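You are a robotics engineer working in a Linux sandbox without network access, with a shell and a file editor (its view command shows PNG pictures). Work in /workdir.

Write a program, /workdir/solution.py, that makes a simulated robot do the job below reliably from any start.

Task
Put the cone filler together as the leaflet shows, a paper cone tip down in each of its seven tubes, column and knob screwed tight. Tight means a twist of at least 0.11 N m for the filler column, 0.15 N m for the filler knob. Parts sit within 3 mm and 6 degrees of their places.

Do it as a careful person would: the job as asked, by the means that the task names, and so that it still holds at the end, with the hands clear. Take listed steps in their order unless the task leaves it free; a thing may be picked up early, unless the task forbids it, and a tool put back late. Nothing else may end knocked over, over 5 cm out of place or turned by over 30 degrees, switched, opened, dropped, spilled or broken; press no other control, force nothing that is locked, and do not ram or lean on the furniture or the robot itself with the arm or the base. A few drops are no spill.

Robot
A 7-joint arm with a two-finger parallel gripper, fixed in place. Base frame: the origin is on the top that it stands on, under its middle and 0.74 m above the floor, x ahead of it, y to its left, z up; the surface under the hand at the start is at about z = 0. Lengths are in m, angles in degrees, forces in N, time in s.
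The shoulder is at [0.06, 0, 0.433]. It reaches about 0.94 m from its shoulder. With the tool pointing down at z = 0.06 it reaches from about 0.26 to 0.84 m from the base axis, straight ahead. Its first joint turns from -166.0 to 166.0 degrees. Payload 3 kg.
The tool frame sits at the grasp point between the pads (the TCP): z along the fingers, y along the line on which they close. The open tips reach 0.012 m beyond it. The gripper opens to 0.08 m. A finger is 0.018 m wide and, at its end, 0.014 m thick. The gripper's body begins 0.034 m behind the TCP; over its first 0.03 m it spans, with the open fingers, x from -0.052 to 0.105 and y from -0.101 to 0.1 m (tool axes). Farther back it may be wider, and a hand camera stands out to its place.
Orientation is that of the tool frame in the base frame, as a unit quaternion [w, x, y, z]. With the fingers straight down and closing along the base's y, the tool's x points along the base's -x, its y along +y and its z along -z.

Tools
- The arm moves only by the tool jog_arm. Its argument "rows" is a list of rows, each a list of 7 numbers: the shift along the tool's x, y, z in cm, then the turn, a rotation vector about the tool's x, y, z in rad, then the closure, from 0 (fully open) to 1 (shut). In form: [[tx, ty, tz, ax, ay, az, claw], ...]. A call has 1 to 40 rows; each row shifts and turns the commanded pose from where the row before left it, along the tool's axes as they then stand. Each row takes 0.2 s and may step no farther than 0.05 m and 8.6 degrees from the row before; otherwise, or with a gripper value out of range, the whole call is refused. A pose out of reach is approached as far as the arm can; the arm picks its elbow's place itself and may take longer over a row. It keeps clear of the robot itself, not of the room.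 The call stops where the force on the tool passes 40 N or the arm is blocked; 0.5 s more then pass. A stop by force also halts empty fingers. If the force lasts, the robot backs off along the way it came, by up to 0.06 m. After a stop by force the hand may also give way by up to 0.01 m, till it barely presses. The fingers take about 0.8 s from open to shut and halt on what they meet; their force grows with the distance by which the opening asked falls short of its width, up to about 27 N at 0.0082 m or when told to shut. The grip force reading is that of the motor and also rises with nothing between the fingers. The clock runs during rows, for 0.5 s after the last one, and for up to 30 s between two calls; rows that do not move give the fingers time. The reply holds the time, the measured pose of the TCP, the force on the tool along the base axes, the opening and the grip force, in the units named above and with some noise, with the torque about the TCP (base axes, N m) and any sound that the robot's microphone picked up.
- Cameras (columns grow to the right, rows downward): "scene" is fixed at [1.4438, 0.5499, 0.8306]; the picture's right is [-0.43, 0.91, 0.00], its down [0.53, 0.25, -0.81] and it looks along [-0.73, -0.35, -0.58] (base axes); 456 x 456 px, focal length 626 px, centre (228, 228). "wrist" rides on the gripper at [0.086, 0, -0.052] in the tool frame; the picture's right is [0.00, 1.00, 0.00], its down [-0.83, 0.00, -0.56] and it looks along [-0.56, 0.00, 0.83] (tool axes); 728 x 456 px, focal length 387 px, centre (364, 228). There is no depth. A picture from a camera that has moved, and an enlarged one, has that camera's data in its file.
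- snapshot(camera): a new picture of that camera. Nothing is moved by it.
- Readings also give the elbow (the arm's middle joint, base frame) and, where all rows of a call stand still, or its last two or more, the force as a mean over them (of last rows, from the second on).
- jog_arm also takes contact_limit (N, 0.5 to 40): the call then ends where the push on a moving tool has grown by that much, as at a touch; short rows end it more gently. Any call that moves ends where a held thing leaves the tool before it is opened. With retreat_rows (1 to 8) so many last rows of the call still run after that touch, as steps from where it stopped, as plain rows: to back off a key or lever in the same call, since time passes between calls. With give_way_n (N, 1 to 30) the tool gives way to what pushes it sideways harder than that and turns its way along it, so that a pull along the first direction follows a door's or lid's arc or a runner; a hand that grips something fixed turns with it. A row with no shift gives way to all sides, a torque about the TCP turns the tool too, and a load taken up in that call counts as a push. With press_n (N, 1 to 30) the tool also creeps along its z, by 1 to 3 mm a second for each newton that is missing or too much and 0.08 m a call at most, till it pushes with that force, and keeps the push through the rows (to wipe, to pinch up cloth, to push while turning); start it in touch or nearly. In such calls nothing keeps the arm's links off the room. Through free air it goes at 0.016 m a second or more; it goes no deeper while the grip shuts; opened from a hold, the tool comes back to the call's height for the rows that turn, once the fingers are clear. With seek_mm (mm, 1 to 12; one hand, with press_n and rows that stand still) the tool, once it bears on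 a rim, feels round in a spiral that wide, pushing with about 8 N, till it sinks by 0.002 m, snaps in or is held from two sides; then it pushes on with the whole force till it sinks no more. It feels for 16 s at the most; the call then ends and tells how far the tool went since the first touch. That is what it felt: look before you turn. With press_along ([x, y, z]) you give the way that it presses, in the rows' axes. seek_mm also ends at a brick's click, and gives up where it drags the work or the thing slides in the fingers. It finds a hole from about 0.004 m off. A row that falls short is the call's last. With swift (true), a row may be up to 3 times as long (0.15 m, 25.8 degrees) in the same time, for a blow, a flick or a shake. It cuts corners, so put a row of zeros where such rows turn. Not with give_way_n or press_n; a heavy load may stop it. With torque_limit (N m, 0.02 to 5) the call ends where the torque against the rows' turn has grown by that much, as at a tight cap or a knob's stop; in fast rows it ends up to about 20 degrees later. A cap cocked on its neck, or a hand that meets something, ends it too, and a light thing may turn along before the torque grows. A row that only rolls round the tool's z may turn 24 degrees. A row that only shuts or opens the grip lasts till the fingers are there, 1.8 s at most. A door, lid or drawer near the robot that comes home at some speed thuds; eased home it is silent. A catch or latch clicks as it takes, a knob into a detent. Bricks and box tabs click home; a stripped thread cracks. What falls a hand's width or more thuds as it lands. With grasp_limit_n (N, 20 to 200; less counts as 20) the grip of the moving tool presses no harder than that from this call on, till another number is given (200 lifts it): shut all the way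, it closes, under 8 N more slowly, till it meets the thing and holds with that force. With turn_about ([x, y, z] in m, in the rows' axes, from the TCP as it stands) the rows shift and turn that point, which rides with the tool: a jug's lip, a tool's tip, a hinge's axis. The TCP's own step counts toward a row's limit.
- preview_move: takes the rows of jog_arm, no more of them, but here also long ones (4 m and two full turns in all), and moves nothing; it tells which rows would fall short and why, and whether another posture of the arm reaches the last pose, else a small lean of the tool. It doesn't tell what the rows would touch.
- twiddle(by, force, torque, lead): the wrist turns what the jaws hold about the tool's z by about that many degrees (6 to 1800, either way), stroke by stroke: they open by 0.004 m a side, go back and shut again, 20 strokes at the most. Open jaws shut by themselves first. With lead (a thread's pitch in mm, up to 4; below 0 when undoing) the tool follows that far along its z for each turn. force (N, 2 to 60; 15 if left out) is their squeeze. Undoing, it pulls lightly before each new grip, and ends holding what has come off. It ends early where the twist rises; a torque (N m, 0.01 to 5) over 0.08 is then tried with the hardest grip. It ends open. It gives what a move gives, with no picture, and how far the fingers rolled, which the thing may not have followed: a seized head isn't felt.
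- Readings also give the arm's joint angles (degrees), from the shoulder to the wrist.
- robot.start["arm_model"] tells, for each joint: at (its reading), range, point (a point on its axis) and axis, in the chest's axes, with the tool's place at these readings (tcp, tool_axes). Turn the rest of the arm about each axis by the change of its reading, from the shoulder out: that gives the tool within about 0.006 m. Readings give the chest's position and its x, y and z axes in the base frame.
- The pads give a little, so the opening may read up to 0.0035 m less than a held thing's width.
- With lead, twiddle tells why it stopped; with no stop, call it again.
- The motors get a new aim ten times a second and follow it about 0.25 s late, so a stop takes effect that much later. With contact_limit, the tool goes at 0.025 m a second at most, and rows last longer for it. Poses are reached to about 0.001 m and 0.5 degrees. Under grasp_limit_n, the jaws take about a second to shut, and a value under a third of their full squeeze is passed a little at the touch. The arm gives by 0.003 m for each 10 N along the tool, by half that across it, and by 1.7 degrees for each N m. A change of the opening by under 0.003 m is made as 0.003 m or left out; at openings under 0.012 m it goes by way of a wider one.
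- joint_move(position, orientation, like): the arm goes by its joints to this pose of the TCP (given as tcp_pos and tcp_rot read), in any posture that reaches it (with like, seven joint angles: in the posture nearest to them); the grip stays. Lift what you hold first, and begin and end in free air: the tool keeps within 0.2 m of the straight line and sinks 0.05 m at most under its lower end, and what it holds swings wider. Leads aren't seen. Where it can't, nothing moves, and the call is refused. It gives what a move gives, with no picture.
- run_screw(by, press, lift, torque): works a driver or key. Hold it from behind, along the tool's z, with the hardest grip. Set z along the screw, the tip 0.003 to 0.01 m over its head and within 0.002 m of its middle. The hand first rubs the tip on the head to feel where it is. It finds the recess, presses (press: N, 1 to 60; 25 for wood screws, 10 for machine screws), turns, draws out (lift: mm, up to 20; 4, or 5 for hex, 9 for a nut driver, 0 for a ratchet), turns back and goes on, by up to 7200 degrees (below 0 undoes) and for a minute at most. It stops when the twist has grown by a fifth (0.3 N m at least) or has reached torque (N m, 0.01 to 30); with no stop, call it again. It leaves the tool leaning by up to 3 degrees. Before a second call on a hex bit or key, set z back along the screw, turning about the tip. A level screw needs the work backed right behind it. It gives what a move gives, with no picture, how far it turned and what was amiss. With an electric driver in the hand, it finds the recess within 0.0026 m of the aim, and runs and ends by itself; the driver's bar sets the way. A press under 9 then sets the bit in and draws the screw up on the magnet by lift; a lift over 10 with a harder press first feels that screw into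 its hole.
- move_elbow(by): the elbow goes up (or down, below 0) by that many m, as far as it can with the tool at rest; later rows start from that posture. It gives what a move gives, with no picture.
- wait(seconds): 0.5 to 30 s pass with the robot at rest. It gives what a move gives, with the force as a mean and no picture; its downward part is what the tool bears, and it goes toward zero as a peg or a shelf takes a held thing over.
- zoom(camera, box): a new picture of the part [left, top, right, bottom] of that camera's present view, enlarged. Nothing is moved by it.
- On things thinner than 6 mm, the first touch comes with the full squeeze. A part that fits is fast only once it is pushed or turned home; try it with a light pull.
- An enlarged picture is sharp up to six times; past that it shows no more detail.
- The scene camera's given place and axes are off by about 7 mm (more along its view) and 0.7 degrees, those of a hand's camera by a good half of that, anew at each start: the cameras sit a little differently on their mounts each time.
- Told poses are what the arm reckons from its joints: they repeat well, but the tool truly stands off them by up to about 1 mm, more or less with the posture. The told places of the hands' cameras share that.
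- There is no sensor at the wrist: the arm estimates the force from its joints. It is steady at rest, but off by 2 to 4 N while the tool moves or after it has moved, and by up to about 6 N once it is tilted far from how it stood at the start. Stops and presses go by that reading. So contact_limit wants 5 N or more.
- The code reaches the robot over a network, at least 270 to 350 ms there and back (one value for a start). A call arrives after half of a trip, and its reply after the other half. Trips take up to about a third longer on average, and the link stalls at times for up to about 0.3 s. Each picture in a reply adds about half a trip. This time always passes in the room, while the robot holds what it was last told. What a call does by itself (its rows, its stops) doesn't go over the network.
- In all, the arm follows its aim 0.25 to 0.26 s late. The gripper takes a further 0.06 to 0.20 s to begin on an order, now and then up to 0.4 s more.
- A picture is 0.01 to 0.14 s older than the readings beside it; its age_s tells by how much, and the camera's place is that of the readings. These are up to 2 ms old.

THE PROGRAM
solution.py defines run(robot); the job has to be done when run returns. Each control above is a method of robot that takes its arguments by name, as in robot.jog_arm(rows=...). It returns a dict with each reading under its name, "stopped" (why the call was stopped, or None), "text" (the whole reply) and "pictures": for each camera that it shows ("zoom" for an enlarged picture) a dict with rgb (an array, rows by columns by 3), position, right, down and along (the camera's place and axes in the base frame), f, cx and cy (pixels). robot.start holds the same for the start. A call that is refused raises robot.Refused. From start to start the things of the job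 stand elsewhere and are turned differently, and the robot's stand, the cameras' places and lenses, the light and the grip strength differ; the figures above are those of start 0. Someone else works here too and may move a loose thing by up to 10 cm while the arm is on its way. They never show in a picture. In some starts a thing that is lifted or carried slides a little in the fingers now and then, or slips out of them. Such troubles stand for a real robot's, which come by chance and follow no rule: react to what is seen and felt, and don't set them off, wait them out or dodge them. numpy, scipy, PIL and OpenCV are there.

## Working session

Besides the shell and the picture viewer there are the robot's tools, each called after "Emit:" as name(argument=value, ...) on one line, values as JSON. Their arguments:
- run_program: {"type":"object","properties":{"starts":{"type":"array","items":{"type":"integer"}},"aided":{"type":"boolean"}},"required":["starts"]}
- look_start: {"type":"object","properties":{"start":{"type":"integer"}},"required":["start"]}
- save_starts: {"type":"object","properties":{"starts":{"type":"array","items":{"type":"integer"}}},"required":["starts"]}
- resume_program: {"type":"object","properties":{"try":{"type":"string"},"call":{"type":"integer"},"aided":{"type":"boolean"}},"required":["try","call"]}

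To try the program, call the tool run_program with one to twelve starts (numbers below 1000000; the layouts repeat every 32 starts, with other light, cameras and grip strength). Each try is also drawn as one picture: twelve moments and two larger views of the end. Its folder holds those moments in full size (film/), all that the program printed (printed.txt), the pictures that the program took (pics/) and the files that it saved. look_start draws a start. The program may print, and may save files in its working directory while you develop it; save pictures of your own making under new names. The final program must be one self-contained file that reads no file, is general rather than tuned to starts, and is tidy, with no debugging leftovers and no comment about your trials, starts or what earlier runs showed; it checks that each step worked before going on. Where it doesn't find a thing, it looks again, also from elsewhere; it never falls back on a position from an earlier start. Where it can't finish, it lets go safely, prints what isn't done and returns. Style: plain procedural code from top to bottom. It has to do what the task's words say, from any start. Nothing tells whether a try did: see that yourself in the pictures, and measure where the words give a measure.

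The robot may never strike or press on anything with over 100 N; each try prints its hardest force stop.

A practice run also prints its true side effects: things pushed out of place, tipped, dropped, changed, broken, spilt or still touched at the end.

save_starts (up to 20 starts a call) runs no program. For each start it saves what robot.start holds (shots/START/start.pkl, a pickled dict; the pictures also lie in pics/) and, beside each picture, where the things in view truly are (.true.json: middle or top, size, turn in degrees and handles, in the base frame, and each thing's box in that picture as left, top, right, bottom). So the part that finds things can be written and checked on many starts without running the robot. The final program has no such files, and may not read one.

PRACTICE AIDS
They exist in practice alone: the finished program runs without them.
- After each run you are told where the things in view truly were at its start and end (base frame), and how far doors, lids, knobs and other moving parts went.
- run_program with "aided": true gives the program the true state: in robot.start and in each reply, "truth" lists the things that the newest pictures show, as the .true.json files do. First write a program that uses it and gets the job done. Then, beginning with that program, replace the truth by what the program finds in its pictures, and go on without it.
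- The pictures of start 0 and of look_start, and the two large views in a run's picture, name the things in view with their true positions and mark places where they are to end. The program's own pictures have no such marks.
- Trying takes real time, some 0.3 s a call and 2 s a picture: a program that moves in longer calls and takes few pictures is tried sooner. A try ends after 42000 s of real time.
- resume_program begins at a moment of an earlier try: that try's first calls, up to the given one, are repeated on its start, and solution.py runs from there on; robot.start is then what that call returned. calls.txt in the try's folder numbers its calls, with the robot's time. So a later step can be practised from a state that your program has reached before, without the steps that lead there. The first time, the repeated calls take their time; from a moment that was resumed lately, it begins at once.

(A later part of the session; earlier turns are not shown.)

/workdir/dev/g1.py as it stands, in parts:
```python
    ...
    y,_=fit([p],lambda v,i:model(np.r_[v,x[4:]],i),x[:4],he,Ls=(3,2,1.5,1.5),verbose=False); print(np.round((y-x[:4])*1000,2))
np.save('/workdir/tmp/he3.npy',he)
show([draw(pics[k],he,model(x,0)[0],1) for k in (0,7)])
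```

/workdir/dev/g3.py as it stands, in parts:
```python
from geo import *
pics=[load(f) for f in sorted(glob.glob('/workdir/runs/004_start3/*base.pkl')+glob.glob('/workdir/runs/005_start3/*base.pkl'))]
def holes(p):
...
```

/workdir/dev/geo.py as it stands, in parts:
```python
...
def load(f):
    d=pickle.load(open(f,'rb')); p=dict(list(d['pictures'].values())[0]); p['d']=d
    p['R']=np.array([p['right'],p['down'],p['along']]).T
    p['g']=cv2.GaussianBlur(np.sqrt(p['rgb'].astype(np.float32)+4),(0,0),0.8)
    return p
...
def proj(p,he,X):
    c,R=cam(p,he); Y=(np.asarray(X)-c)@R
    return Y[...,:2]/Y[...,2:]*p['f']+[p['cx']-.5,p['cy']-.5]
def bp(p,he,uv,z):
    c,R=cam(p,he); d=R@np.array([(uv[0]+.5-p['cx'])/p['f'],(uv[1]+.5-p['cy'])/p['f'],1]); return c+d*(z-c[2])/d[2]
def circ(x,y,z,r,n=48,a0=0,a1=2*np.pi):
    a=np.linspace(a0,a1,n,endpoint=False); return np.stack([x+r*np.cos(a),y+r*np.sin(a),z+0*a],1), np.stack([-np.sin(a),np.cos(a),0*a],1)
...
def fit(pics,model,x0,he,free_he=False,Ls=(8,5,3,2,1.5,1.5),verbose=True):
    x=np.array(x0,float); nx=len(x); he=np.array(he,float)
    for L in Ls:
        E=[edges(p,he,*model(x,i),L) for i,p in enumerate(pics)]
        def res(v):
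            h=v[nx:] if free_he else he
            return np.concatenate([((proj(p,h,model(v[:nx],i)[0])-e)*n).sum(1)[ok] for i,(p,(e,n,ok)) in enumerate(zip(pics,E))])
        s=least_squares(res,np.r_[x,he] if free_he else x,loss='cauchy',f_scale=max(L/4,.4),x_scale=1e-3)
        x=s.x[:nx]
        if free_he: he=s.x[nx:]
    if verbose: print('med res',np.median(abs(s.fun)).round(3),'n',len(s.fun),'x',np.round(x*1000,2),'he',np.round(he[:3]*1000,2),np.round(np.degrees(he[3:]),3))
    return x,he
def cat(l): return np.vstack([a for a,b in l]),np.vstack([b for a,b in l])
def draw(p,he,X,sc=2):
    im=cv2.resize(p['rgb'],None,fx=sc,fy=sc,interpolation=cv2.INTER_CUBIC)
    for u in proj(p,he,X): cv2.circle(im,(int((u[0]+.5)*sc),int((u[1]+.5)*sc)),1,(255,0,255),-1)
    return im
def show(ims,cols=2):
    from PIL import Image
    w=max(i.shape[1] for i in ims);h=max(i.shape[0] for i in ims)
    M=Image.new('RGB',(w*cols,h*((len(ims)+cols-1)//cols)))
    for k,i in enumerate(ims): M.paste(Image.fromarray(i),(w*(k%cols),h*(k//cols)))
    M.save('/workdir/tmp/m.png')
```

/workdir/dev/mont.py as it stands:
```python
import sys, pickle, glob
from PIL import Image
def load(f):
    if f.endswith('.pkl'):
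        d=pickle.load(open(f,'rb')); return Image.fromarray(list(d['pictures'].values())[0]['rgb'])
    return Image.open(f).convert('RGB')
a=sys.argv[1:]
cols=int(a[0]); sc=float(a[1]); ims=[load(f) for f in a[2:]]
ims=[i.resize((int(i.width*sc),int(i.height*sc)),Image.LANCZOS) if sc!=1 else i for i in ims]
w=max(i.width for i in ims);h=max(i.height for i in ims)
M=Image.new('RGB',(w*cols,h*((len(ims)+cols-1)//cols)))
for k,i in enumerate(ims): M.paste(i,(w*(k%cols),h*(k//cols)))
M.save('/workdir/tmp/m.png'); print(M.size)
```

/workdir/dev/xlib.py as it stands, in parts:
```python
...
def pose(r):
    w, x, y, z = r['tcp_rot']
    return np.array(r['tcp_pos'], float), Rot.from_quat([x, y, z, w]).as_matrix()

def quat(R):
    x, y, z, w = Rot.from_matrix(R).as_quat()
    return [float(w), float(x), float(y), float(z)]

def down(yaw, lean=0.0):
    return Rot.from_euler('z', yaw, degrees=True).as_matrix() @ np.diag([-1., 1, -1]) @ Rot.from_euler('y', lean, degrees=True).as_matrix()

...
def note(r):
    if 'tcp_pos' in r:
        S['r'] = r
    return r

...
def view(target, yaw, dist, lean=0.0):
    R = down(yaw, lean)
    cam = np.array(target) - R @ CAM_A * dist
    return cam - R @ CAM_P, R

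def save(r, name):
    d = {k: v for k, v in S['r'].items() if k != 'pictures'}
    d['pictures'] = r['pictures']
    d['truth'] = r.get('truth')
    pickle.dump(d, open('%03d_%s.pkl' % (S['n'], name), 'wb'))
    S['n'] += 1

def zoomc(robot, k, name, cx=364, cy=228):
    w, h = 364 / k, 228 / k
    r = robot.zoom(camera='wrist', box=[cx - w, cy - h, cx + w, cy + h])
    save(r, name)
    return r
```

```bash
cd /workdir; python3 -c "
import json,pickle,numpy as np
for i in range(16):
    t=json.load(open(f'shots/{i}/pics/000_scene.true.json'))['things']
    seen={}
    for x in t: seen.setdefault(x['name'],[]).append(x['centre'])
    s=''
    for n,l in sorted(seen.items()):
        l=np.array(l); r=np.hypot(l[:,0]-.06,l[:,1]); k=r.argmin()
        s+=f'{n[-4:]} {r.min():.3f}'+(f'-{r.max():.3f}' if len(l)>1 else '')+(f' {l[k,:2]}' if r.min()<.25 else '')+' | '
    print(i,s)
"; python3 - <<'E'
import sys; sys.path.insert(0,'/workdir/dev')
from geo import *
he=np.array([-1.96e-3,-2.3e-3,2.07e-3,*np.radians([-.44,.9,-.49])])
p=load('/workdir/runs/005_start3/012_cones.pkl')
for uv in [(1004,604),(1128,657),(1241,707),(881,699),(1002,744),(1112,786),(1213,825)]:
    print(np.round(bp(p,he,(uv[0]-728,uv[1]-456),0.115),4))
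E
python3 dev/mont.py 2 1 runs/004_start3/001_scene.pkl runs/005_start3/017*.pkl runs/005_start3/film/$(ls runs/005_start3/film | tail -1); ls runs/005_start3/film
```

```text
0 tube 0.670-0.794 | base 0.434 | disc 0.673 | cone 0.279-0.390 | 
1 tube 0.695-0.821 | base 0.529 | disc 0.758 | cone 0.322-0.438 | 
2 tube 0.549-0.670 | base 0.425 | disc 0.670 | cone 0.189-0.304 [ 0.231 -0.08 ] | 
3 tube 0.149-0.248 [ 0.173 -0.097] | base 0.392 | disc 0.195 [0.235 0.085] | cone 0.618-0.740 | 
4 tube 0.627-0.743 | base 0.453 | dish 0.245 [0.21  0.194] | disc 0.625 | cone 0.254-0.341 | 
5 tube 0.671-0.787 | base 0.417 | disc 0.735 | cone 0.212-0.315 [0.195 0.163] | 
6 tube 0.244-0.360 [ 0.201 -0.199] | base 0.387 | dish 0.616 | cone 0.652-0.770 | 
7 tube 0.680-0.796 | base 0.481 | disc 0.657 | cone 0.320-0.446 | 
8 tube 0.724-0.840 | base 0.529 | disc 0.763 | cone 0.236-0.356 [ 0.182 -0.202] | 
9 tube 0.616-0.732 | base 0.441 | disc 0.715 | cone 0.206-0.316 [0.226 0.122] | 
10 tube 0.661-0.785 | base 0.468 | disc 0.758 | cone 0.211-0.326 [0.207 0.151] | 
11 tube 0.623-0.748 | base 0.449 | disc 0.688 | cone 0.275-0.387 | 
12 tube 0.178-0.282 [ 0.131 -0.163] | base 0.387 | disc 0.171 [0.216 0.069] | cone 0.620-0.735 | 
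13 tube 0.686-0.808 | base 0.448 | disc 0.641 | cone 0.246-0.331 [0.206 0.198] | 
14 tube 0.738-0.854 | base 0.508 | disc 0.800 | cone 0.306-0.419 | 
15 tube 0.686-0.801 | base 0.429 | disc 0.610 | cone 0.197-0.313 [0.224 0.109] | 
[ 0.6804 -0.0927  0.115 ]
[ 0.7205 -0.0897  0.115 ]
[ 0.7609 -0.0872  0.115 ]
[ 0.6634 -0.142   0.115 ]
[ 0.7037 -0.1388  0.115 ]
[ 0.7439 -0.136   0.115 ]
[ 0.7841 -0.1335  0.115 ]
(1456, 912)
00_0s.png
01_5s.png
02_10s.png
03_26s.png
04_36s.png
05_43s.png
06_50s.png
07_56s.png
08_63s.png
09_77s.png
10_82s.png
11_86s.png
```

View /workdir/runs/005_start3/film.png

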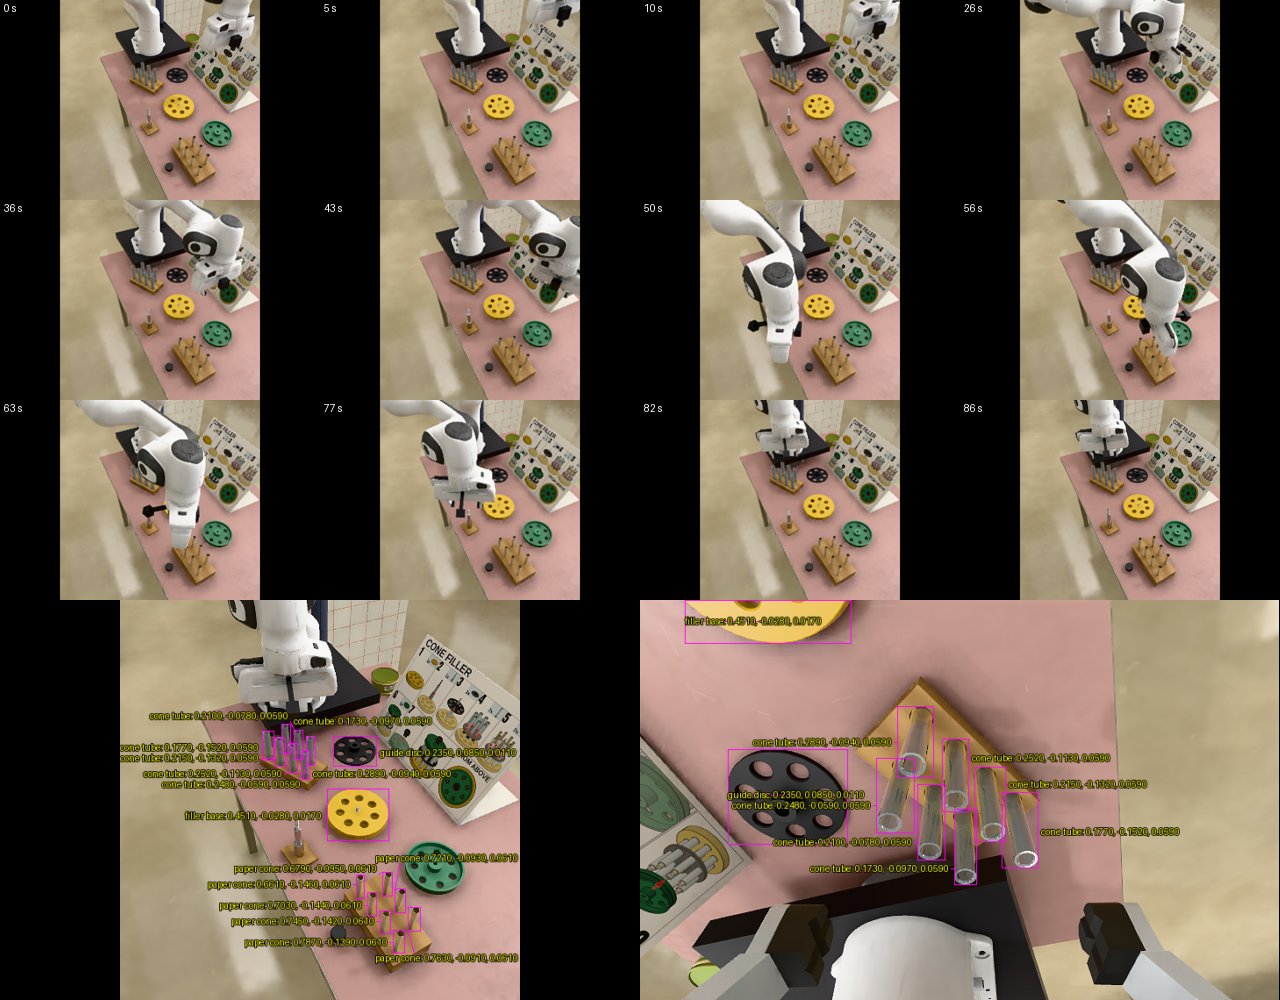

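```bash
cd /workdir; python3 -c "
import pickle,numpy as np
for i in (0,1,4,8,12):
    d=pickle.load(open(f'shots/{i}/start.pkl','rb')); m=d['arm_model']; print(d['chest position'],m['point'][0],m['range'])
"
cat > dev/kin.py <<'E'
UP = np.array([0.0, 0.0, 1.0])
UPPER, OFFSET, FORE, WRIST, HAND = 0.316, 0.0825, 0.384, 0.088, 0.207
SHOULDER = np.array([0.06, 0, 0.433])
RANGE = np.array([[-164.0, 164.0], [-99.0, 99.0], [-164.0, 164.0], [6.0, 174.0], [-164.0, 164.0], [-33.0, 179.0], [-209.0, 119.0]])

def angle_about(axis, a, b):
    return np.arctan2(np.dot(axis, np.cross(a, b)), np.dot(a, b))

def postures(p, R, q7):
    z = R[:, 2]
    e = -np.cos(np.radians(q7)) * R[:, 0] + np.sin(np.radians(q7)) * R[:, 1]
    v = p - HAND * z - WRIST * e - SHOULDER
    l1, l2 = np.hypot(UPPER, OFFSET), np.hypot(FORE, OFFSET)
    c = (v @ v - l1 ** 2 - l2 ** 2) / (2 * l1 * l2)
    if abs(c) >= 1:
        return []
    q4 = np.arccos(c) + np.arctan2(OFFSET, UPPER) + np.arctan2(OFFSET, FORE)
    k = (UPPER * np.cos(q4) + OFFSET * np.sin(q4) + FORE) / np.hypot(v @ z, v @ e)
    if abs(k) >= 1:
        return []
    out = []
    for sign in (-1, 1):
        q6 = np.arctan2(v @ e, v @ z) + sign * np.arccos(k)
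        f = np.cos(q6) * z + np.sin(q6) * e
        n = np.cross(v, f); n /= np.linalg.norm(n)
        u = np.cos(q4) * f - np.sin(q4) * np.cross(n, f)
        for side in (1, -1):
            q1 = np.arctan2(side * u[1], side * u[0])
            q3 = angle_about(u, [-np.sin(q1), np.cos(q1), 0], n)
            q = np.degrees([q1, side * np.arccos(u[2]), q3, q4, angle_about(f, n, np.cross(e, z)), q6, 0]); q[6] = q7
            if (q > RANGE[:, 0] + 2).all() and (q < RANGE[:, 1] - 2).all():
                out.append(q)
    return out

def best_posture(p, R):
    rad = p - SHOULDER; rad[2] = 0
    e = rad - R[:, 2] * (rad @ R[:, 2])
    q7 = np.degrees(angle_about(R[:, 2], e, -R[:, 0]))
    for d in (0, 3, -3, 10, -10, 20, -20, 40, -40, 60, -60, 80, -80, 100, -100, 120, -120, 140, -140, 160, -160):
        q = (q7 + d + 225) % 360 - 225
        qs = postures(p, R, q)
        if qs:
            return min(qs, key=lambda q: abs(q[2]) + abs(q[4]))

def jm(robot, p, R, like=None):
    p = np.array(p, float)
    q = best_posture(p, R) if like is None else like
    if q is None:
        print('no posture', p); return None
    try:
        r = note(robot.joint_move(position=[float(v) for v in p], orientation=quat(R), like=[float(v) for v in q]))
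    except robot.Refused as e:
        print('refused', np.round(p, 3), np.round(q), e); return None
    p1, R1 = pose(r)
    print('jm', np.round(p, 3), 'err', np.round((p1 - p) * 1000, 1), np.round(Rot.from_matrix(R1 @ R.T).as_rotvec(degrees=True), 2), 'dq', np.round(r['joint angles'] - q, 1), 'q', np.round(q), r['stopped'], 't', r['clock'])
    return r
E
cat > dev/x3.py <<'E'
def run(robot):
    note(robot.start)
    b = np.array([0.451, -0.028, 0.02])
    p, R = pose(robot.start)
    r = jm(robot, [0.5, -0.03, 0.35], down(0)); print(r['text'])
    for k in range(8):
        r = note(robot.jog_arm(rows=[[0.04, 0, 0, 0, 0, 0, 0]])); print('tiny', r['tcp_pos'], r['tcp_rot'], r['contact_force'])
    for k in range(4):
        r = note(robot.jog_arm(rows=[[0.0, 0.1, 0, 0, 0, 0, 0]])); print('1mm', r['tcp_pos'], r['tcp_rot'], r['contact_force'])
    for k in range(6):
        r = note(robot.jog_arm(rows=[[0, 0, 1.0 * (-1) ** k, 0, 0, 0, 0]])); print('updown', r['tcp_pos'], r['tcp_rot'], r['contact_force'])
    for yaw, d, lean in [(0, .3, 0), (90, .3, 0), (180, .3, 0), (-90, .3, 0), (-90, .45, 0), (0, .45, 0), (90, .45, 0), (180, .45, 0), (180, .3, 34), (90, .3, 34), (0, .3, 34), (-90, .3, 34), (0, .2, 10), (90, .2, 10), (180, .2, 10), (180, .3, -15)]:
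        if jm(robot, *view(b, yaw, d, lean)):
            zoomc(robot, d * 7, 'base')
    c = robot.start['pictures']['scene']
    h = np.degrees(np.arctan2(c['along'][1], c['along'][0]))
    for yaw in (h - 90, h - 180):
        P = np.array([0.6, -0.15, 0.3])
        if jm(robot, P, down(yaw)):
            Y = P + [0, 0, 0.06] - c['position']
            u, v = Y @ c['right'] / (Y @ c['along']) * c['f'] + 228, Y @ c['down'] / (Y @ c['along']) * c['f'] + 228
            print(u, v)
            save(robot.snapshot(camera='scene'), 'hand')
    for name, b, k, views in [('tubes', [0.223, -0.104, 0.08], 1.8, [(180, .33, 0), (135, .33, 0)]), ('disc', [0.235, 0.085, 0.01], 2.8, [(180, .35, 0), (135, .35, 0), (160, .35, 30)])]:
        for yaw, d, lean in views:
            if jm(robot, *view(b, yaw, d, lean)):
                zoomc(robot, k, name)
    jm(robot, [0.4, 0, 0.4], down(180))
    for P, yaw, lean in [([0.45, 0, 0.45], 180, 10), ([0.45, 0.0, 0.45], 90, 10), ([0.45, -.1, 0.45], 60, 20)]:
        if jm(robot, P, down(yaw, lean)):
            save(robot.snapshot(camera='wrist'), 'over')
E
cat dev/xlib.py dev/kin.py dev/x3.py > solution.py; python3 - <<'E'
exec(open('/workdir/dev/xlib.py').read()+open('/workdir/dev/kin.py').read())
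print(best_posture(np.array([0.473,0.2989,0.3042]),down(0)))
for z in (0.1,0.13,0.17,0.22):
  for l in (0,10,20,30): print(z,l,best_posture(np.array([0.173,-0.097,z]),down(-40,l)))
E
```

```text
[0.0, -0.0, 0.433] [0.06, 0.0, 0.0] [[-164.0, 164.0], [-99.0, 99.0], [-164.0, 164.0], [6.0, 174.0], [-164.0, 164.0], [-33.0, 179.0], [-209.0, 119.0]]
[0.0001, 0.0, 0.433] [0.06, 0.0, 0.0] [[-164.0, 164.0], [-99.0, 99.0], [-164.0, 164.0], [6.0, 174.0], [-164.0, 164.0], [-33.0, 179.0], [-209.0, 119.0]]
[0.0001, 0.0001, 0.4329] [0.06, 0.0, 0.0] [[-164.0, 164.0], [-99.0, 99.0], [-164.0, 164.0], [6.0, 174.0], [-164.0, 164.0], [-33.0, 179.0], [-209.0, 119.0]]
[-0.0, 0.0002, 0.4331] [0.06, 0.0, 0.0] [[-164.0, 164.0], [-99.0, 99.0], [-164.0, 164.0], [6.0, 174.0], [-164.0, 164.0], [-33.0, 179.0], [-209.0, 119.0]]
[-0.0001, 0.0, 0.433] [0.06, 0.0, 0.0] [[-164.0, 164.0], [-99.0, 99.0], [-164.0, 164.0], [6.0, 174.0], [-164.0, 164.0], [-33.0, 179.0], [-209.0, 119.0]]
[ 3.58943428e+01  4.00336706e+00 -2.42343841e-13  1.34195792e+02
  2.34214909e-14  4.18008405e+01  3.58943428e+01]
0.1 0 [-107.18339471   25.11510548   32.16627163  171.92307645 -135.32087608
   18.7453535    99.35697501]
0.1 10 [ -82.73702479   21.31931118   12.92292622  171.19277403 -108.64637076
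   10.23505703   79.34705616]
0.1 20 [  -1.36296368   42.70193867  -48.42793751  160.75517791 -108.94997438
  -29.90842478   99.3157109 ]
0.1 30 [-108.48044933   27.6894791    43.80111831  170.13888683  -59.76864976
   35.50991372   39.25750908]
0.13 0 [  -6.63409047   12.25142677  -11.57967522  171.18934274  142.61791407
    4.02311446 -120.64302499]
0.13 10 [ -15.94717098   20.04897517  -43.33291753  169.13177797 -118.34719641
  -11.86435389   99.34705616]
0.13 20 [ -76.49993053   33.3661436    46.09832924  158.71234844  129.88671038
  -26.97102019 -120.6842891 ]
0.13 30 None
0.17 0 [ -94.36956709    4.08458418   67.48501886  170.84783875  153.45667583
   -8.46729533 -140.64302499]
0.17 10 [  25.29531651   30.33677439  -81.25467435  171.58981043 -115.71790183
  -30.23756432   99.34705616]
0.17 20 [ -80.70517876   24.45765385   48.26091104  157.99126858  148.01411677
  -29.7302576  -140.6842891 ]
0.17 30 None
0.22 0 None
0.22 10 [  49.58272654  -17.00864507  -79.33101967  165.92648434  150.54032217
  -30.84135836 -140.65294384]
0.22 20 None
0.22 30 None
```

Emit:
run_program(starts=[3])

```text
start 3: the program ran to its end; ended at 109 s after 65 calls; force stops 0; side effects: none; picture: runs/006_start3/film.png
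truly, at the start (base frame, m): filler base middle [0.451, -0.028, 0.017], turned 56.0 degrees; guide disc middle [0.235, 0.085, 0.011], turned -85.0 degrees; cone tube middle [0.177, -0.152, 0.059], turned 27.0 degrees; paper cone middle [0.661, -0.146, 0.061], turned 3.0 degrees; cone tube middle [0.215, -0.132, 0.059], turned 27.0 degrees; paper cone middle [0.703, -0.144, 0.061], turned 3.0 degrees; cone tube middle [0.252, -0.113, 0.059], turned 27.0 degrees; paper cone middle [0.745, -0.142, 0.061], turned 3.0 degrees; cone tube middle [0.289, -0.094, 0.059], turned 27.0 degrees; paper cone middle [0.787, -0.139, 0.061], turned 3.0 degrees; cone tube middle [0.173, -0.097, 0.059], turned 27.0 degrees; paper cone middle [0.679, -0.095, 0.061], turned 3.0 degrees; cone tube middle [0.21, -0.078, 0.059], turned 27.0 degrees; paper cone middle [0.721, -0.093, 0.061], turned 3.0 degrees; cone tube middle [0.248, -0.059, 0.059], turned 27.0 degrees; paper cone middle [0.763, -0.091, 0.061], turned 3.0 degrees
truly, at the end (base frame, m): filler base middle [0.451, -0.028, 0.017], turned 56.0 degrees; guide disc middle [0.235, 0.085, 0.011], turned -85.0 degrees; cone tube middle [0.177, -0.152, 0.059], turned 27.0 degrees; paper cone middle [0.661, -0.146, 0.061], turned 3.0 degrees; cone tube middle [0.215, -0.132, 0.059], turned 27.0 degrees; paper cone middle [0.703, -0.144, 0.061], turned 3.0 degrees; cone tube middle [0.252, -0.113, 0.059], turned 27.0 degrees; paper cone middle [0.745, -0.142, 0.061], turned 3.0 degrees; cone tube middle [0.289, -0.094, 0.059], turned 27.0 degrees; paper cone middle [0.787, -0.139, 0.061], turned 3.0 degrees; cone tube middle [0.173, -0.097, 0.059], turned 27.0 degrees; paper cone middle [0.679, -0.095, 0.061], turned 3.0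 degrees; cone tube middle [0.21, -0.078, 0.059], turned 27.0 degrees; paper cone middle [0.721, -0.093, 0.061], turned 3.0 degrees; cone tube middle [0.248, -0.059, 0.059], turned 27.0 degrees; paper cone middle [0.763, -0.091, 0.061], turned 3.0 degrees
  -0.06  0.  ] dq [-0.4 -0.1  0.4  0.1 -0.1 -0.2  0.1] q [  7.  19. -10. 125.   1.  71.  -4.] None t 59.6
jm [ 0.451 -0.069  0.229] err [ 0.1 -0.5  0.1] [-0.05 -0.26  0.01] dq [ 0.3 -1.7  0.   0.2  2.4 -0.7 -2. ] q [-109.   45.   79.  149.  -21.   41.   82.] None t 64.5
jm [ 0.444 -0.028  0.136] err [-0.2  0.4  0.1] [ 0.12 -0.13  0.1 ] dq [ 0.   0.  -0.   0.1  0.1 -0.1 -0.3] q [ -1.  17.  -3. 151.   1.  23.  -4.] None t 69.1
jm [ 0.451 -0.035  0.136] err [ 0.1 -0.   0. ] [ 0.26 -0.01 -0.08] dq [-2.1 -0.5  1.2  0.1 -2.9 -0.1  2.1] q [ 37.  21. -33. 155.  10.   8. -95.] None t 72.7
jm [ 0.458 -0.028  0.136] err [ 0.6 -0.2  0.2] [-0.24  0.02  0.09] dq [ 1.2 -0.  -2.6 -0.2 -6.6  0.1  5.3] q [  -7.   19.    2.  159.   -1.   -8. -184.] None t 76.3
jm [ 0.582 -0.028  0.188] err [0.1 0.1 0.1] [ 0.23 -0.07 -0.03] dq [-0.2 -0.   0.1  0.   0.1 -0.  -0.1] q [  -0.   25.   -3.  121.    1.   49. -183.] None t 79.2
jm [ 0.6  -0.15  0.3 ] err [-0.1 -0.3  0.6] [-0.06  0.1  -0.23] dq [ 0.2 -0.1 -0.3  0.   0.   0.1  0.3] q [-16.  12.   0. 124.  -0.  44. -80.] None t 83.1
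262.7833928405404 188.1089985560708
jm [ 0.6  -0.15  0.3 ] err [ 0.1  0.5 -0.4] [ 0.03  0.11 -0.22] dq [ 1.5  0.1 -1.5 -0.1  0.5  0.1 -0.1] q [-16.  12.   0. 124.  -0.  44.  10.] None t 86.7
262.7833928405404 188.1089985560708
jm [ 0.323 -0.104  0.301] err [-0.1  0.3  0.3] [-0.23 -0.23  0.  ] dq [-0.5  0.3  0.6  0.2  0.3 -0.5 -0.2] q [  28.  -61.  -61.  170.  -56.   66. -162.] None t 92.4
jm [ 0.294 -0.175  0.301] err [ 0.7 -0.2  0.2] [ 0.11 -0.04  0.08] dq [-1.3  2.   1.4  0.2  1.7 -1.9 -1.2] q [  14.  -59.  -61.  169.  -56.   65. -132.] None t 94.6
jm [0.346 0.085 0.247] err [0.3 0.2 0.3] [-0.23  0.11  0.  ] dq [-1.1  1.7  1.6  0.1  1.8 -1.3 -1. ] q [  70.  -43.  -70.  169.  -60.   47. -123.] None t 97.7
no posture [0.31357371 0.00642629 0.247205  ]
no posture [0.2139793  0.09265091 0.27098556]
jm [0.4 0.  0.4] err [0.4 0.2 0.1] [-0.11  0.11 -0.11] dq [ 2.2  0.1 -2.1 -0.1 -1.6  0.1  1.5] q [   0.  -36.    0.  157.    0.   58. -180.] None t 101.0
jm [0.45 0.   0.45] err [ 0.  -0.5  0.5] [ 0.02  0.24 -0.23] dq [ 2.9  0.  -2.8 -0.2 -2.1  0.4  1.8] q [  -0.  -35.    0.  152.    0.   53. -180.] None t 102.2
jm [0.45 0.   0.45] err [ 0.2 -0.4  0.3] [ 0.1   0.15 -0.09] dq [-0.5 -0.   0.3 -0.2  0.3  0.1 -0.3] q [-17. -30.  19. 145.  -1.  64. -90.] None t 105.9
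jm [ 0.45 -0.1   0.45] err [ 0.  -0.3 -0.4] [ 0.05 -0.18 -0.18] dq [-1.8 -0.9  1.5  0.1  1.2 -0.2 -0.9] q [-51. -29.  40. 139.  -1.  69. -75.] None t 108.4
```

```bash
cd /workdir; cut -c1-170 runs/006_start3/printed.txt | sed -n '1p;15,44p'; ls runs/006_start3/*.pkl | xargs -n1 basename | tr '\n' ' '; python3 dev/mont.py 2 1 runs/006_start3/*hand.pkl runs/006_start3/*over.pkl  runs/006_start3/*disc.pkl
```

```text
jm [ 0.5  -0.03  0.35] err [ 0.  -0.4  0.2] [ 0.23  0.   -0.11] dq [ 0.8 -0.  -0.9  0.   0.   0.   0. ] q [ -4. -12.  -0. 145.  -0.  47.  -4.] None t 1.5
tiny [0.4989, -0.0298, 0.35] [0.0, 0.001, 1.0, 0.001] [1.1, -1.9, 1.3]
tiny [0.498, -0.0299, 0.3499] [0.0, 0.0, 1.0, 0.001] [-0.4, -0.4, 0.6]
tiny [0.4982, -0.0299, 0.3498] [0.0, 0.001, 1.0, 0.001] [0.8, -0.8, -0.6]
tiny [0.4982, -0.0299, 0.3498] [0.0, 0.001, 1.0, 0.001] [0.8, -0.8, -0.6]
tiny [0.497, -0.0303, 0.3496] [0.0, 0.001, 1.0, 0.001] [-0.9, -0.6, 0.7]
tiny [0.497, -0.0303, 0.3496] [0.0, 0.001, 1.0, 0.001] [-0.9, -0.7, 0.7]
1mm [0.4965, -0.0287, 0.3495] [0.0, 0.001, 1.0, 0.001] [-0.1, -2.1, 0.1]
1mm [0.4969, -0.0277, 0.3497] [0.0, 0.001, 1.0, 0.001] [-0.2, -2.0, -1.2]
1mm [0.4971, -0.027, 0.3496] [0.0, 0.001, 1.0, 0.001] [-0.7, -2.6, -1.2]
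1mm [0.4966, -0.0256, 0.3498] [0.0, 0.001, 1.0, 0.001] [-0.2, -2.7, 0.4]
updown [0.4972, -0.0259, 0.3401] [0.0, 0.001, 1.0, 0.001] [-2.6, -0.9, 1.6]
updown [0.4967, -0.0258, 0.35] [0.0, 0.001, 1.0, 0.001] [0.4, -0.8, -0.9]
updown [0.4972, -0.0258, 0.3402] [0.0, 0.001, 1.0, 0.001] [-2.1, -0.2, -0.5]
updown [0.4965, -0.0259, 0.3503] [0.0, 0.001, 1.0, 0.001] [0.9, -0.7, -0.9]
updown [0.4971, -0.0258, 0.3402] [0.0, 0.001, 1.0, 0.001] [1.0, -1.8, 1.1]
updown [0.4967, -0.0258, 0.3502] [0.0, 0.001, 1.0, 0.001] [1.9, -0.2, -1.0]
jm [ 0.368 -0.028  0.216] err [ 0.4  0.1 -0.2] [ 0.23 -0.11 -0.23] dq [-2.1  0.6  2.6  0.2  2.2 -0.6 -1.5] q [ 32. -15. -47. 171. -30.  22.  15.] None t 22.6
jm [ 0.451 -0.111  0.216] err [-0.1  0.1 -0.5] [-0.16  0.   -0.16] dq [ 15.3   0.1 -15.    0.1   1.2  -0.2  -0.8] q [ -16.    2.   -0.  155.    0.   23. -106.] None t 26.
jm [ 0.534 -0.028  0.216] err [ 0.   0.4 -0.2] [-0.   -0.11 -0.11] dq [ 0.7  0.  -0.6  0.1  0.3 -0.2 -0.1] q [  -3.   11.   -0.  142.    0.   27. -183.] None t 30.2
jm [0.451 0.055 0.216] err [-0.1  0.4  0.2] [-0.16 -0.    0.16] dq [ 5.8 -0.  -5.7  0.  -0.4  0.1  0.3] q [  8.   1.  -0. 157.   0.  22.  98.] None t 38.3
jm [0.451 0.139 0.34 ] err [-0.1  0.3  0.2] [-0.24 -0.08  0.16] dq [-1.1  0.1  1.2 -0.1  0.1  0.1 -0.1] q [ 20. -15.  -0. 150.  -0.  45. 110.] None t 40.4
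no posture [ 0.28356  -0.028     0.339835]
jm [ 0.451 -0.195  0.34 ] err [-0.1  0.2  0.1] [ 0.24  0.08 -0.32] dq [ 2.9  0.1 -3.  -0.1 -0.5  0.3  0.7] q [ -27.  -11.    0.  146.    0.   45. -117.] None t 47.2
jm [ 0.618 -0.028  0.34 ] err [ 0.1 -0.1 -0.6] [0.11 0.11 0.  ] dq [ 0.3  0.  -0.3 -0.1  0.1  0.  -0.1] q [  -3.    8.   -0.  123.    0.   49. -183.] None t 50.5
refused [ 0.41  -0.028  0.229] [-129.   80.   76.  172. -130.   55. -126.] it found no way there; nothing moved
jm [0.451 0.013 0.229] err [-0.4  0.   0.1] [-0.03 -0.02 -0.08] dq [-0.2 -1.4 -0.3  0.2 -2.3 -0.4  1.7] q [104.  45. -80. 153.  22.  35. -88.] None t 55.3
jm [ 0.492 -0.028  0.229] err [ 0.1 -0.1  0.5] [ 0.   -0.06  0.  ] dq [-0.4 -0.1  0.4  0.1 -0.1 -0.2  0.1] q [  7.  19. -10. 125.   1.  71.  -4.] None t 59.6
jm [ 0.451 -0.069  0.229] err [ 0.1 -0.5  0.1] [-0.05 -0.26  0.01] dq [ 0.3 -1.7  0.   0.2  2.4 -0.7 -2. ] q [-109.   45.   79.  149.  -21.   41.   82.] None t 64.5
jm [ 0.444 -0.028  0.136] err [-0.2  0.4  0.1] [ 0.12 -0.13  0.1 ] dq [ 0.   0.  -0.   0.1  0.1 -0.1 -0.3] q [ -1.  17.  -3. 151.   1.  23.  -4.] None t 69.1
jm [ 0.451 -0.035  0.136] err [ 0.1 -0.   0. ] [ 0.26 -0.01 -0.08] dq [-2.1 -0.5  1.2  0.1 -2.9 -0.1  2.1] q [ 37.  21. -33. 155.  10.   8. -95.] None t 72.7
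000_base.pkl 001_base.pkl 002_base.pkl 003_base.pkl 004_base.pkl 005_base.pkl 006_base.pkl 007_base.pkl 008_base.pkl 009_base.pkl 010_base.pkl 011_base.pkl 012_base.pkl 013_base.pkl 014_hand.pkl 015_hand.pkl 016_tubes.pkl 017_tubes.pkl 018_disc.pkl 019_over.pkl 020_over.pkl 021_over.pkl (1456, 1368)
```

View /workdir/tmp/m.png

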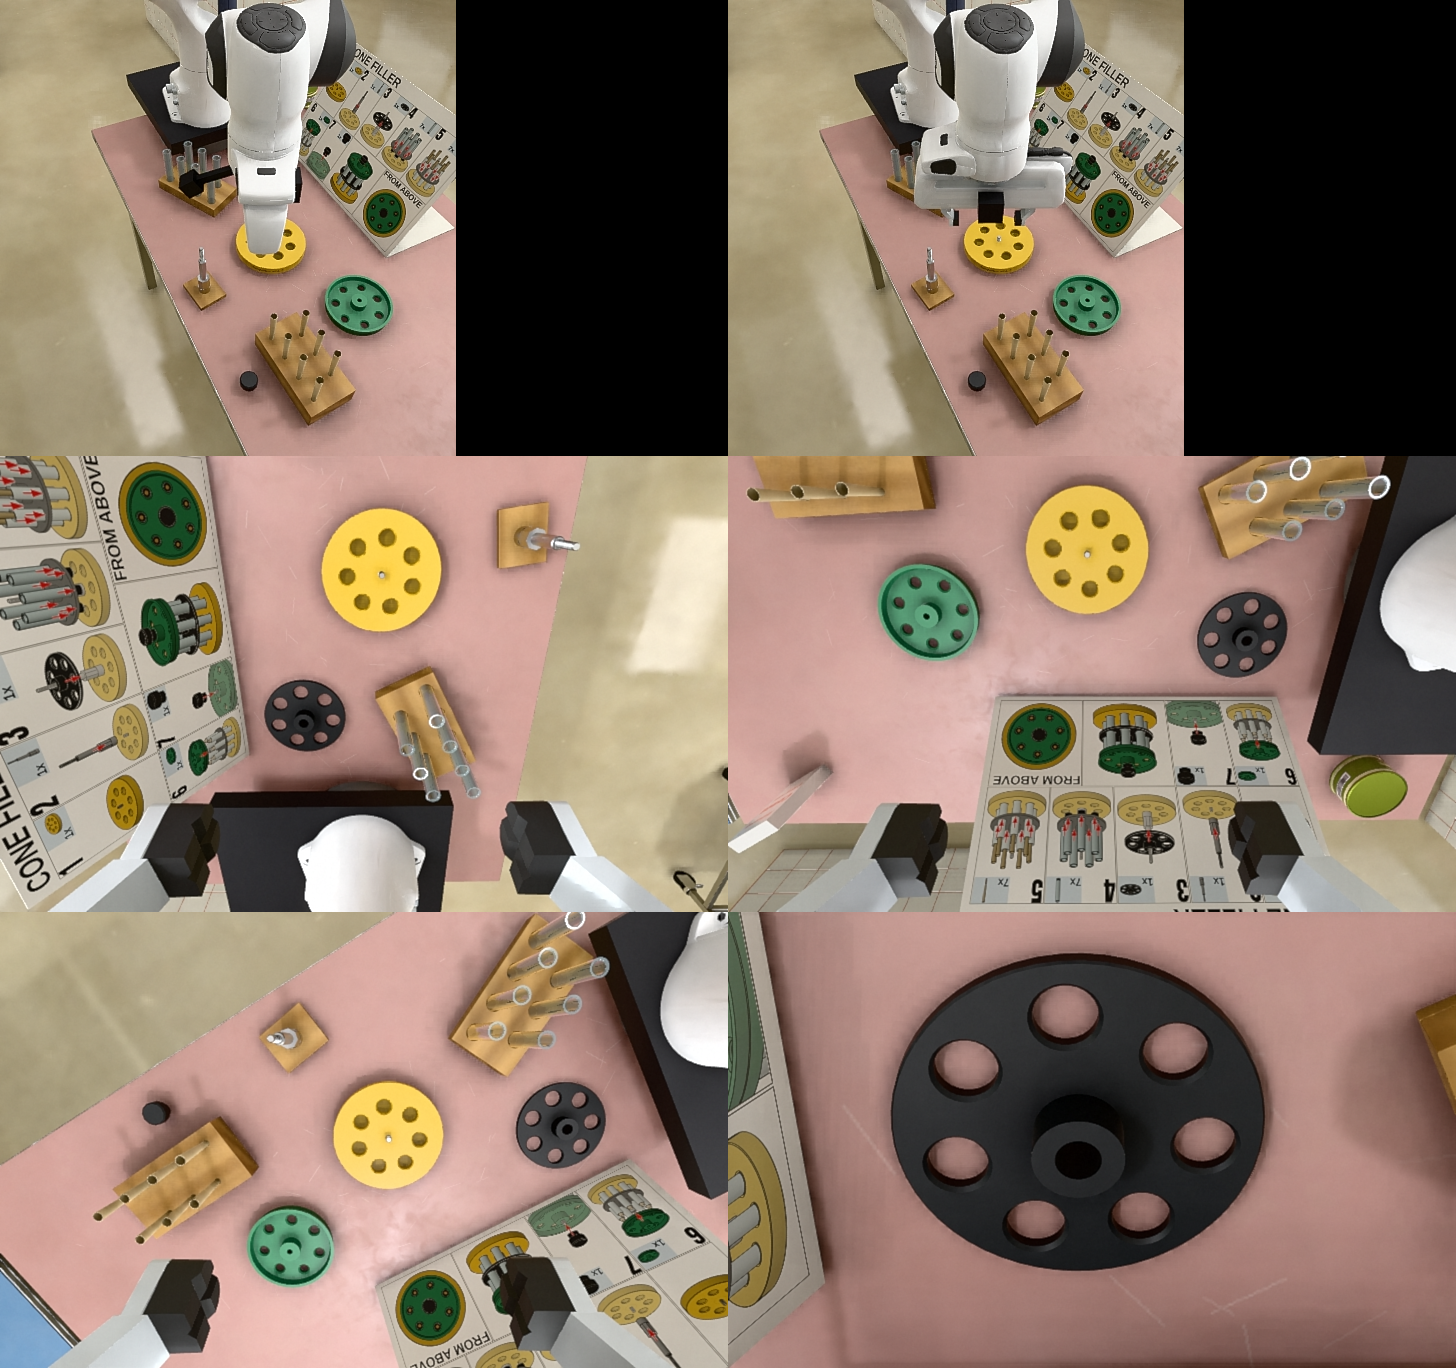

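```bash
cd /workdir/dev; cat > g4.py <<'E'
exec(open('g3.py').read().split('obs=[]')[0].replace("glob.glob('/workdir/runs/004_start3/*base.pkl')+glob.glob('/workdir/runs/005_start3/*base.pkl')","glob.glob('/workdir/runs/006_start3/*base.pkl')"))
obs=[]
for p in pics:
    E=holes(p); o=[]
    for e in E:
        q=bp(p,np.zeros(6),e[0],0.02)[:2]-[0.451,-0.028]
        if 0.033<np.hypot(*q)<0.052: o.append((round((np.degrees(np.arctan2(q[1],q[0]))-43)/(360/7)),e[0],e[1][1]+1))
    obs.append(o); print(len(o),end=' ')
def res(v,idx):
    out=[]
    for i in idx:
        for k,uv,w in obs[i]:
            a=v[3]+k*2*np.pi/7; out+=list(proj(pics[i],v[5:],[v[0]+v[4]*np.cos(a),v[1]+v[4]*np.sin(a),v[2]])-uv)
    return np.array(out)
s=least_squares(lambda v:res(v,range(len(pics))),[.451,-.028,.02,.75,.042,0,0,0,0,0,0],x_scale=1e-3)
print(np.round(s.x[:5]*1000,2),np.round(s.x[5:8]*1000,2),np.round(np.degrees(s.x[8:]),2),s.fun.std())
he=s.x[5:]; v=s.x
def model(x,i):
    return cat([circ(x[0]+x[4]*np.cos(a),x[1]+x[4]*np.sin(a),x[2],x[5],32) for a in x[3]+np.arange(7)*2*np.pi/7])
x,he=fit(pics,model,[*v[:5],0.0113],he,True,Ls=(2,2,1.5,1.5))
for p in pics:
    y,_=fit([p],lambda v,i:model(np.r_[v,x[4:]],i),x[:4],he,Ls=(3,2,1.5,1.5),verbose=False); print(np.round((y-x[:4])*1000,2), np.round(p['d']['joint angles']))
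np.save('/workdir/tmp/he3.npy',he)
show([draw(pics[k],he,model(x,0)[0],1) for k in (0,7)])
E
python3 g4.py
```

```text
7 7 7 6 7 7 7 7 7 7 7 7 7 7 [452.34 -25.2   21.05 750.39  42.98] [-0.35 -1.76 -5.41] [-0.47  0.55 -0.02] 1.1325933685435097
med res 0.579 n 2932 x [452.18 -25.53  21.62 749.07  43.53  11.66] he [-0.53 -2.54 -9.38] [-0.554  0.593  0.026]
[-0.42 -0.42  0.45 -0.99] [ 30. -14. -44. 171. -28.  21.  13.]
[-0.03 -0.57  0.73 -0.54] [  -0.    2.  -15.  155.    1.   22. -107.]
[ 0.23 -0.23  0.43  1.58] [  -3.   11.   -1.  142.    0.   27. -184.]
[-0.11  0.04  0.26 -0.56] [ 14.   1.  -6. 157.  -0.  22.  98.]
[-0.03 -0.83 -1.99  0.42] [ 18. -15.   1. 150.   0.  45. 110.]
[-0.23  0.75 -0.47  0.19] [ -24.  -11.   -3.  146.   -0.   46. -116.]
[-0.73  0.18 -1.26  2.09] [  -3.    8.   -0.  122.    0.   49. -183.]
[-0.82 -0.57  0.07 -1.23] [104.  43. -81. 153.  20.  35. -87.]
[-0.11  0.98  0.91 -1.15] [  7.  19. -10. 125.   1.  71.  -4.]
[ 0.25  0.03  1.22 -0.66] [-109.   43.   79.  149.  -19.   40.   80.]
[-1.02 -0.64  1.53 -1.49] [ -0.  17.  -3. 151.   1.  22.  -4.]
[ 0.   -1.39  1.29 -1.48] [ 34.  21. -32. 155.   7.   8. -93.]
[ 0.91 -0.37  1.47 -0.28] [  -6.   19.   -0.  159.   -7.   -8. -179.]
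[ 0.13  0.3  -0.06  2.28] [  -0.   25.   -2.  121.    1.   49. -183.]
```

```bash
cd /workdir/dev; python3 - <<'E'
import re
s=open('geo.py').read()
s=s.replace("""    return Y[...,:2]/Y[...,2:]*p['f']+[p['cx']-.5,p['cy']-.5]""","""    n=Y[...,:2]/Y[...,2:]
    if len(he)>6: n=n*(1+he[6]+(he[7]*(n**2).sum(-1,keepdims=True) if len(he)>7 else 0))
    if len(he)>8: n=n+he[8:10]
    return n*p['f']+[p['cx']-.5,p['cy']-.5]""")
s=s.replace("np.round(np.degrees(he[3:]),3))","np.round(np.degrees(he[3:6]),3),np.round(he[6:],4))")
open('geo.py','w').write(s)
E
cat > g5.py <<'E'
exec(open('g4.py').read().split('s=least_squares(lambda v:res')[0])
for n in (6,7,8,10):
    s=least_squares(lambda v:res(v,range(len(pics))),[.451,-.028,.02,.75,.042]+[0]*n,x_scale=1e-3)
    print(np.round(s.x[:5]*1000,2),np.round(s.x[5:8]*1000,2),np.round(np.degrees(s.x[8:11]),2),s.x[11:],s.fun.std())
    if n==7: v=s.x
he=v[5:]
for i in range(len(pics)):
    r=res(v,[i]).reshape(-1,2); print(np.round(r.mean(0),1),np.round((r-r.mean(0)).std(),2),pics[i]['f'],pics[i]['cx'],pics[i]['cy'],pics[i]['age_s'], np.round(pics[i]['position']-pics[i]['d']['tcp_pos'],4)@Rot.from_quat(np.roll(pics[i]['d']['tcp_rot'],-1)).as_matrix())
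E
python3 g5.py
```

```text
7 7 7 6 7 7 7 7 7 7 7 7 7 7 [452.34 -25.2   21.05 750.39  42.98] [-0.35 -1.76 -5.41] [-0.47  0.55 -0.02] [] 1.1325933685435097
[452.34 -25.1   21.36 750.27  46.14] [-0.34 -2.1  -5.72] [-0.54  0.59 -0.02] [-0.06850292] 1.1090709113264268
[452.34 -25.09  21.37 749.51  45.87] [-0.27 -2.05 -1.69] [-0.54  0.58  0.02] [-0.06977924 -0.25322754] 1.1057985014124767
[452.34 -24.94  21.97 748.58  50.54] [-0.22 -2.77 -1.3 ] [7.9  1.71 0.07] [-0.16113317 -0.21558683  0.01579072 -0.1257309 ] 1.0667263687796098
[ 1.7 -0.4] 0.32 811.9 364.0 228.0 0.044 [ 0.08549976  0.00066414 -0.05166817]
[-0.1 -0.4] 0.34 811.9 364.0 228.0 0.026 [ 0.08504472 -0.00084037 -0.05175963]
[-0.3 -0.5] 0.4 811.9 364.0 228.0 0.03 [ 0.08710145 -0.0009741  -0.0515259 ]
[-0.1 -0.8] 0.41 811.9 364.0 228.0 0.028 [ 0.08725277  0.00084703 -0.05144703]
[-0.   1.5] 0.56 1217.7 364.0 228.0 0.027 [ 0.08738108  0.00091975 -0.05127017]
[-0.4 -0.8] 0.21 1217.7 364.0 228.0 0.043 [ 0.08548109 -0.00051185 -0.05136362]
[1.2 0.3] 0.21 1217.7 364.0 228.0 0.033 [ 0.08699663 -0.00070337 -0.05177279]
[-1.8  1.1] 0.32 811.9 364.0 228.0 0.037 [ 0.08517396 -0.0008937  -0.05180885]
[-2.4 -0.9] 0.24 811.9 364.0 228.0 0.029 [ 0.08556354  0.0011     -0.05174728]
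[-1.  -0.5] 0.34 811.9 364.0 228.0 0.023 [ 0.08720651  0.00061083 -0.05074773]
[ 1.9 -0.1] 0.43 541.3 364.0 228.0 0.043 [ 0.0852615   0.00087812 -0.05134341]
[-0.   1.2] 0.42 541.3 364.0 228.0 0.015 [ 0.08514194 -0.0006138  -0.05154419]
[-0.7  0. ] 0.51 541.3 364.0 228.0 0.037 [ 0.08709387 -0.00080105 -0.05117925]
[2.  0.1] 0.43 811.9 364.0 228.0 0.033 [ 0.08727037 -0.00105892 -0.05152301]
```

```bash
cd /workdir/dev; cat > g6.py <<'E'
exec(open('g4.py').read().split('s=least_squares(lambda v:res')[0])
print()
A=[];B=[]
for p in pics:
    Rt=Rot.from_quat(np.roll(p['d']['tcp_rot'],-1)).as_matrix(); A.append(np.c_[Rt,np.eye(3)]); B.append(p['position']-p['d']['tcp_pos']); p['Rt']=Rt
x=np.linalg.lstsq(np.vstack(A),np.concatenate(B),rcond=None)[0]; print(np.round(x*1000,2))
M=Rot.from_matrix([p['Rt'].T@p['R'] for p in pics]); print(M.mean().as_matrix().round(4))
for p,m in zip(pics,M):
    print(np.round(p['d']['tcp_pos'],2),np.round((p['position']-p['d']['tcp_pos']-p['Rt']@x[:3])*1000,2),np.round(p['Rt']@(m*M.mean().inv()).as_rotvec(degrees=True),2))
for k in (1,0,-1,-2):
    for p in pics: 
        p.setdefault('p0',p['position']); d=p['p0']-p['d']['tcp_pos']-p['Rt']@x[:3]; p['position']=p['p0']+(k-1)*d
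    s=least_squares(lambda v:res(v,range(len(pics))),[.451,-.028,.02,.75,.042]+[0]*6,x_scale=1e-3)
    print(k,np.round(s.x[:5]*1000,2),np.round(s.x[5:8]*1000,2),np.round(np.degrees(s.x[8:11]),2),s.x[11:],s.fun.std())
for i in range(16):
    d=pickle.load(open(f'../shots/{i}/start.pkl','rb')); Rt=Rot.from_quat(np.roll(d['tcp_rot'],-1)).as_matrix()
    print(np.round((d['pictures']['wrist']['position']-d['tcp_pos']-Rt@x[:3])*1000,1),end='')
E
python3 g6.py
```

```text
7 7 7 6 7 7 7 7 7 7 7 7 7 7 
[ 8.627e+01  3.000e-02 -5.156e+01  7.900e-01  9.800e-01 -1.500e-01]
[[-7.000e-04 -8.269e-01 -5.624e-01]
 [ 1.000e+00 -4.000e-04 -7.000e-04]
 [ 3.000e-04 -5.624e-01  8.269e-01]]
[ 0.37 -0.03  0.22] [0.78 0.63 0.11] [-0.01  0.04  0.03]
[ 0.45 -0.11  0.22] [0.87 1.23 0.2 ] [ 0.01 -0.07  0.04]
[ 0.53 -0.03  0.22] [ 0.83  1.   -0.03] [ 0.05 -0.    0.1 ]
[0.45 0.06 0.22] [ 0.82  0.98 -0.12] [-0.02 -0.07 -0.03]
[0.45 0.14 0.34] [ 0.89  1.11 -0.29] [0.08 0.03 0.03]
[ 0.45 -0.2   0.34] [ 0.54  0.79 -0.19] [ 0.08 -0.01 -0.03]
[ 0.62 -0.03  0.34] [0.72 0.73 0.21] [ 0.02 -0.09 -0.06]
[0.45 0.01 0.23] [ 0.92  1.05 -0.41] [ 0.09  0.08 -0.02]
[ 0.49 -0.03  0.23] [ 0.69  1.07 -0.24] [ 0.14 -0.14  0.02]
[ 0.45 -0.07  0.23] [ 0.58  1.23 -0.15] [ 0.06 -0.05  0.1 ]
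[ 0.44 -0.03  0.14] [ 0.96  0.85 -0.39] [ 0.02 -0.01 -0.03]
[ 0.45 -0.03  0.14] [ 0.64  1.11 -0.21] [ 0.02 -0.06 -0.12]
[ 0.46 -0.03  0.14] [ 0.87  0.83 -0.24] [ 0.11 -0.03 -0.13]
[ 0.58 -0.03  0.19] [ 0.95  1.09 -0.29] [-0.04 -0.08 -0.01]
1 [452.34 -25.2   21.05 750.39  42.98] [-0.35 -1.76 -5.41] [-0.47  0.55 -0.02] [] 1.1325933685435097
0 [451.56 -26.19  21.05 750.53  42.94] [-0.6  -1.72 -5.05] [-0.46  0.6  -0.02] [] 1.178350154930721
-1 [450.79 -27.18  21.06 750.67  42.95] [-0.85 -1.68 -4.97] [-0.44  0.64 -0.02] [] 1.3786863802249663
-2 [450.02 -28.17  21.06 750.82  43.01] [-1.11 -1.65 -5.19] [-0.42  0.69 -0.01] [] 1.6791390965907083
[-0.2 -0.7  0. ][ 0.4 -0.6 -0.2][-0.2 -1.1  0.1][ 1.1  1.  -0.4][ 0.3 -0.7  0.1][ 0.2  1.3 -0.1][-0.6 -1.2  0.1][-0.8  0.5  0. ][-1.   0.8 -0.1][-0.8 -0.8 -0.2][-1.3  0.7  0. ][-0.4 -1.   0. ][ 0.9 -0.6 -0.2][ 0.5  0.6 -0. ][-0.6  1.   0.1][ 0.2 -0.9 -1.4]
```

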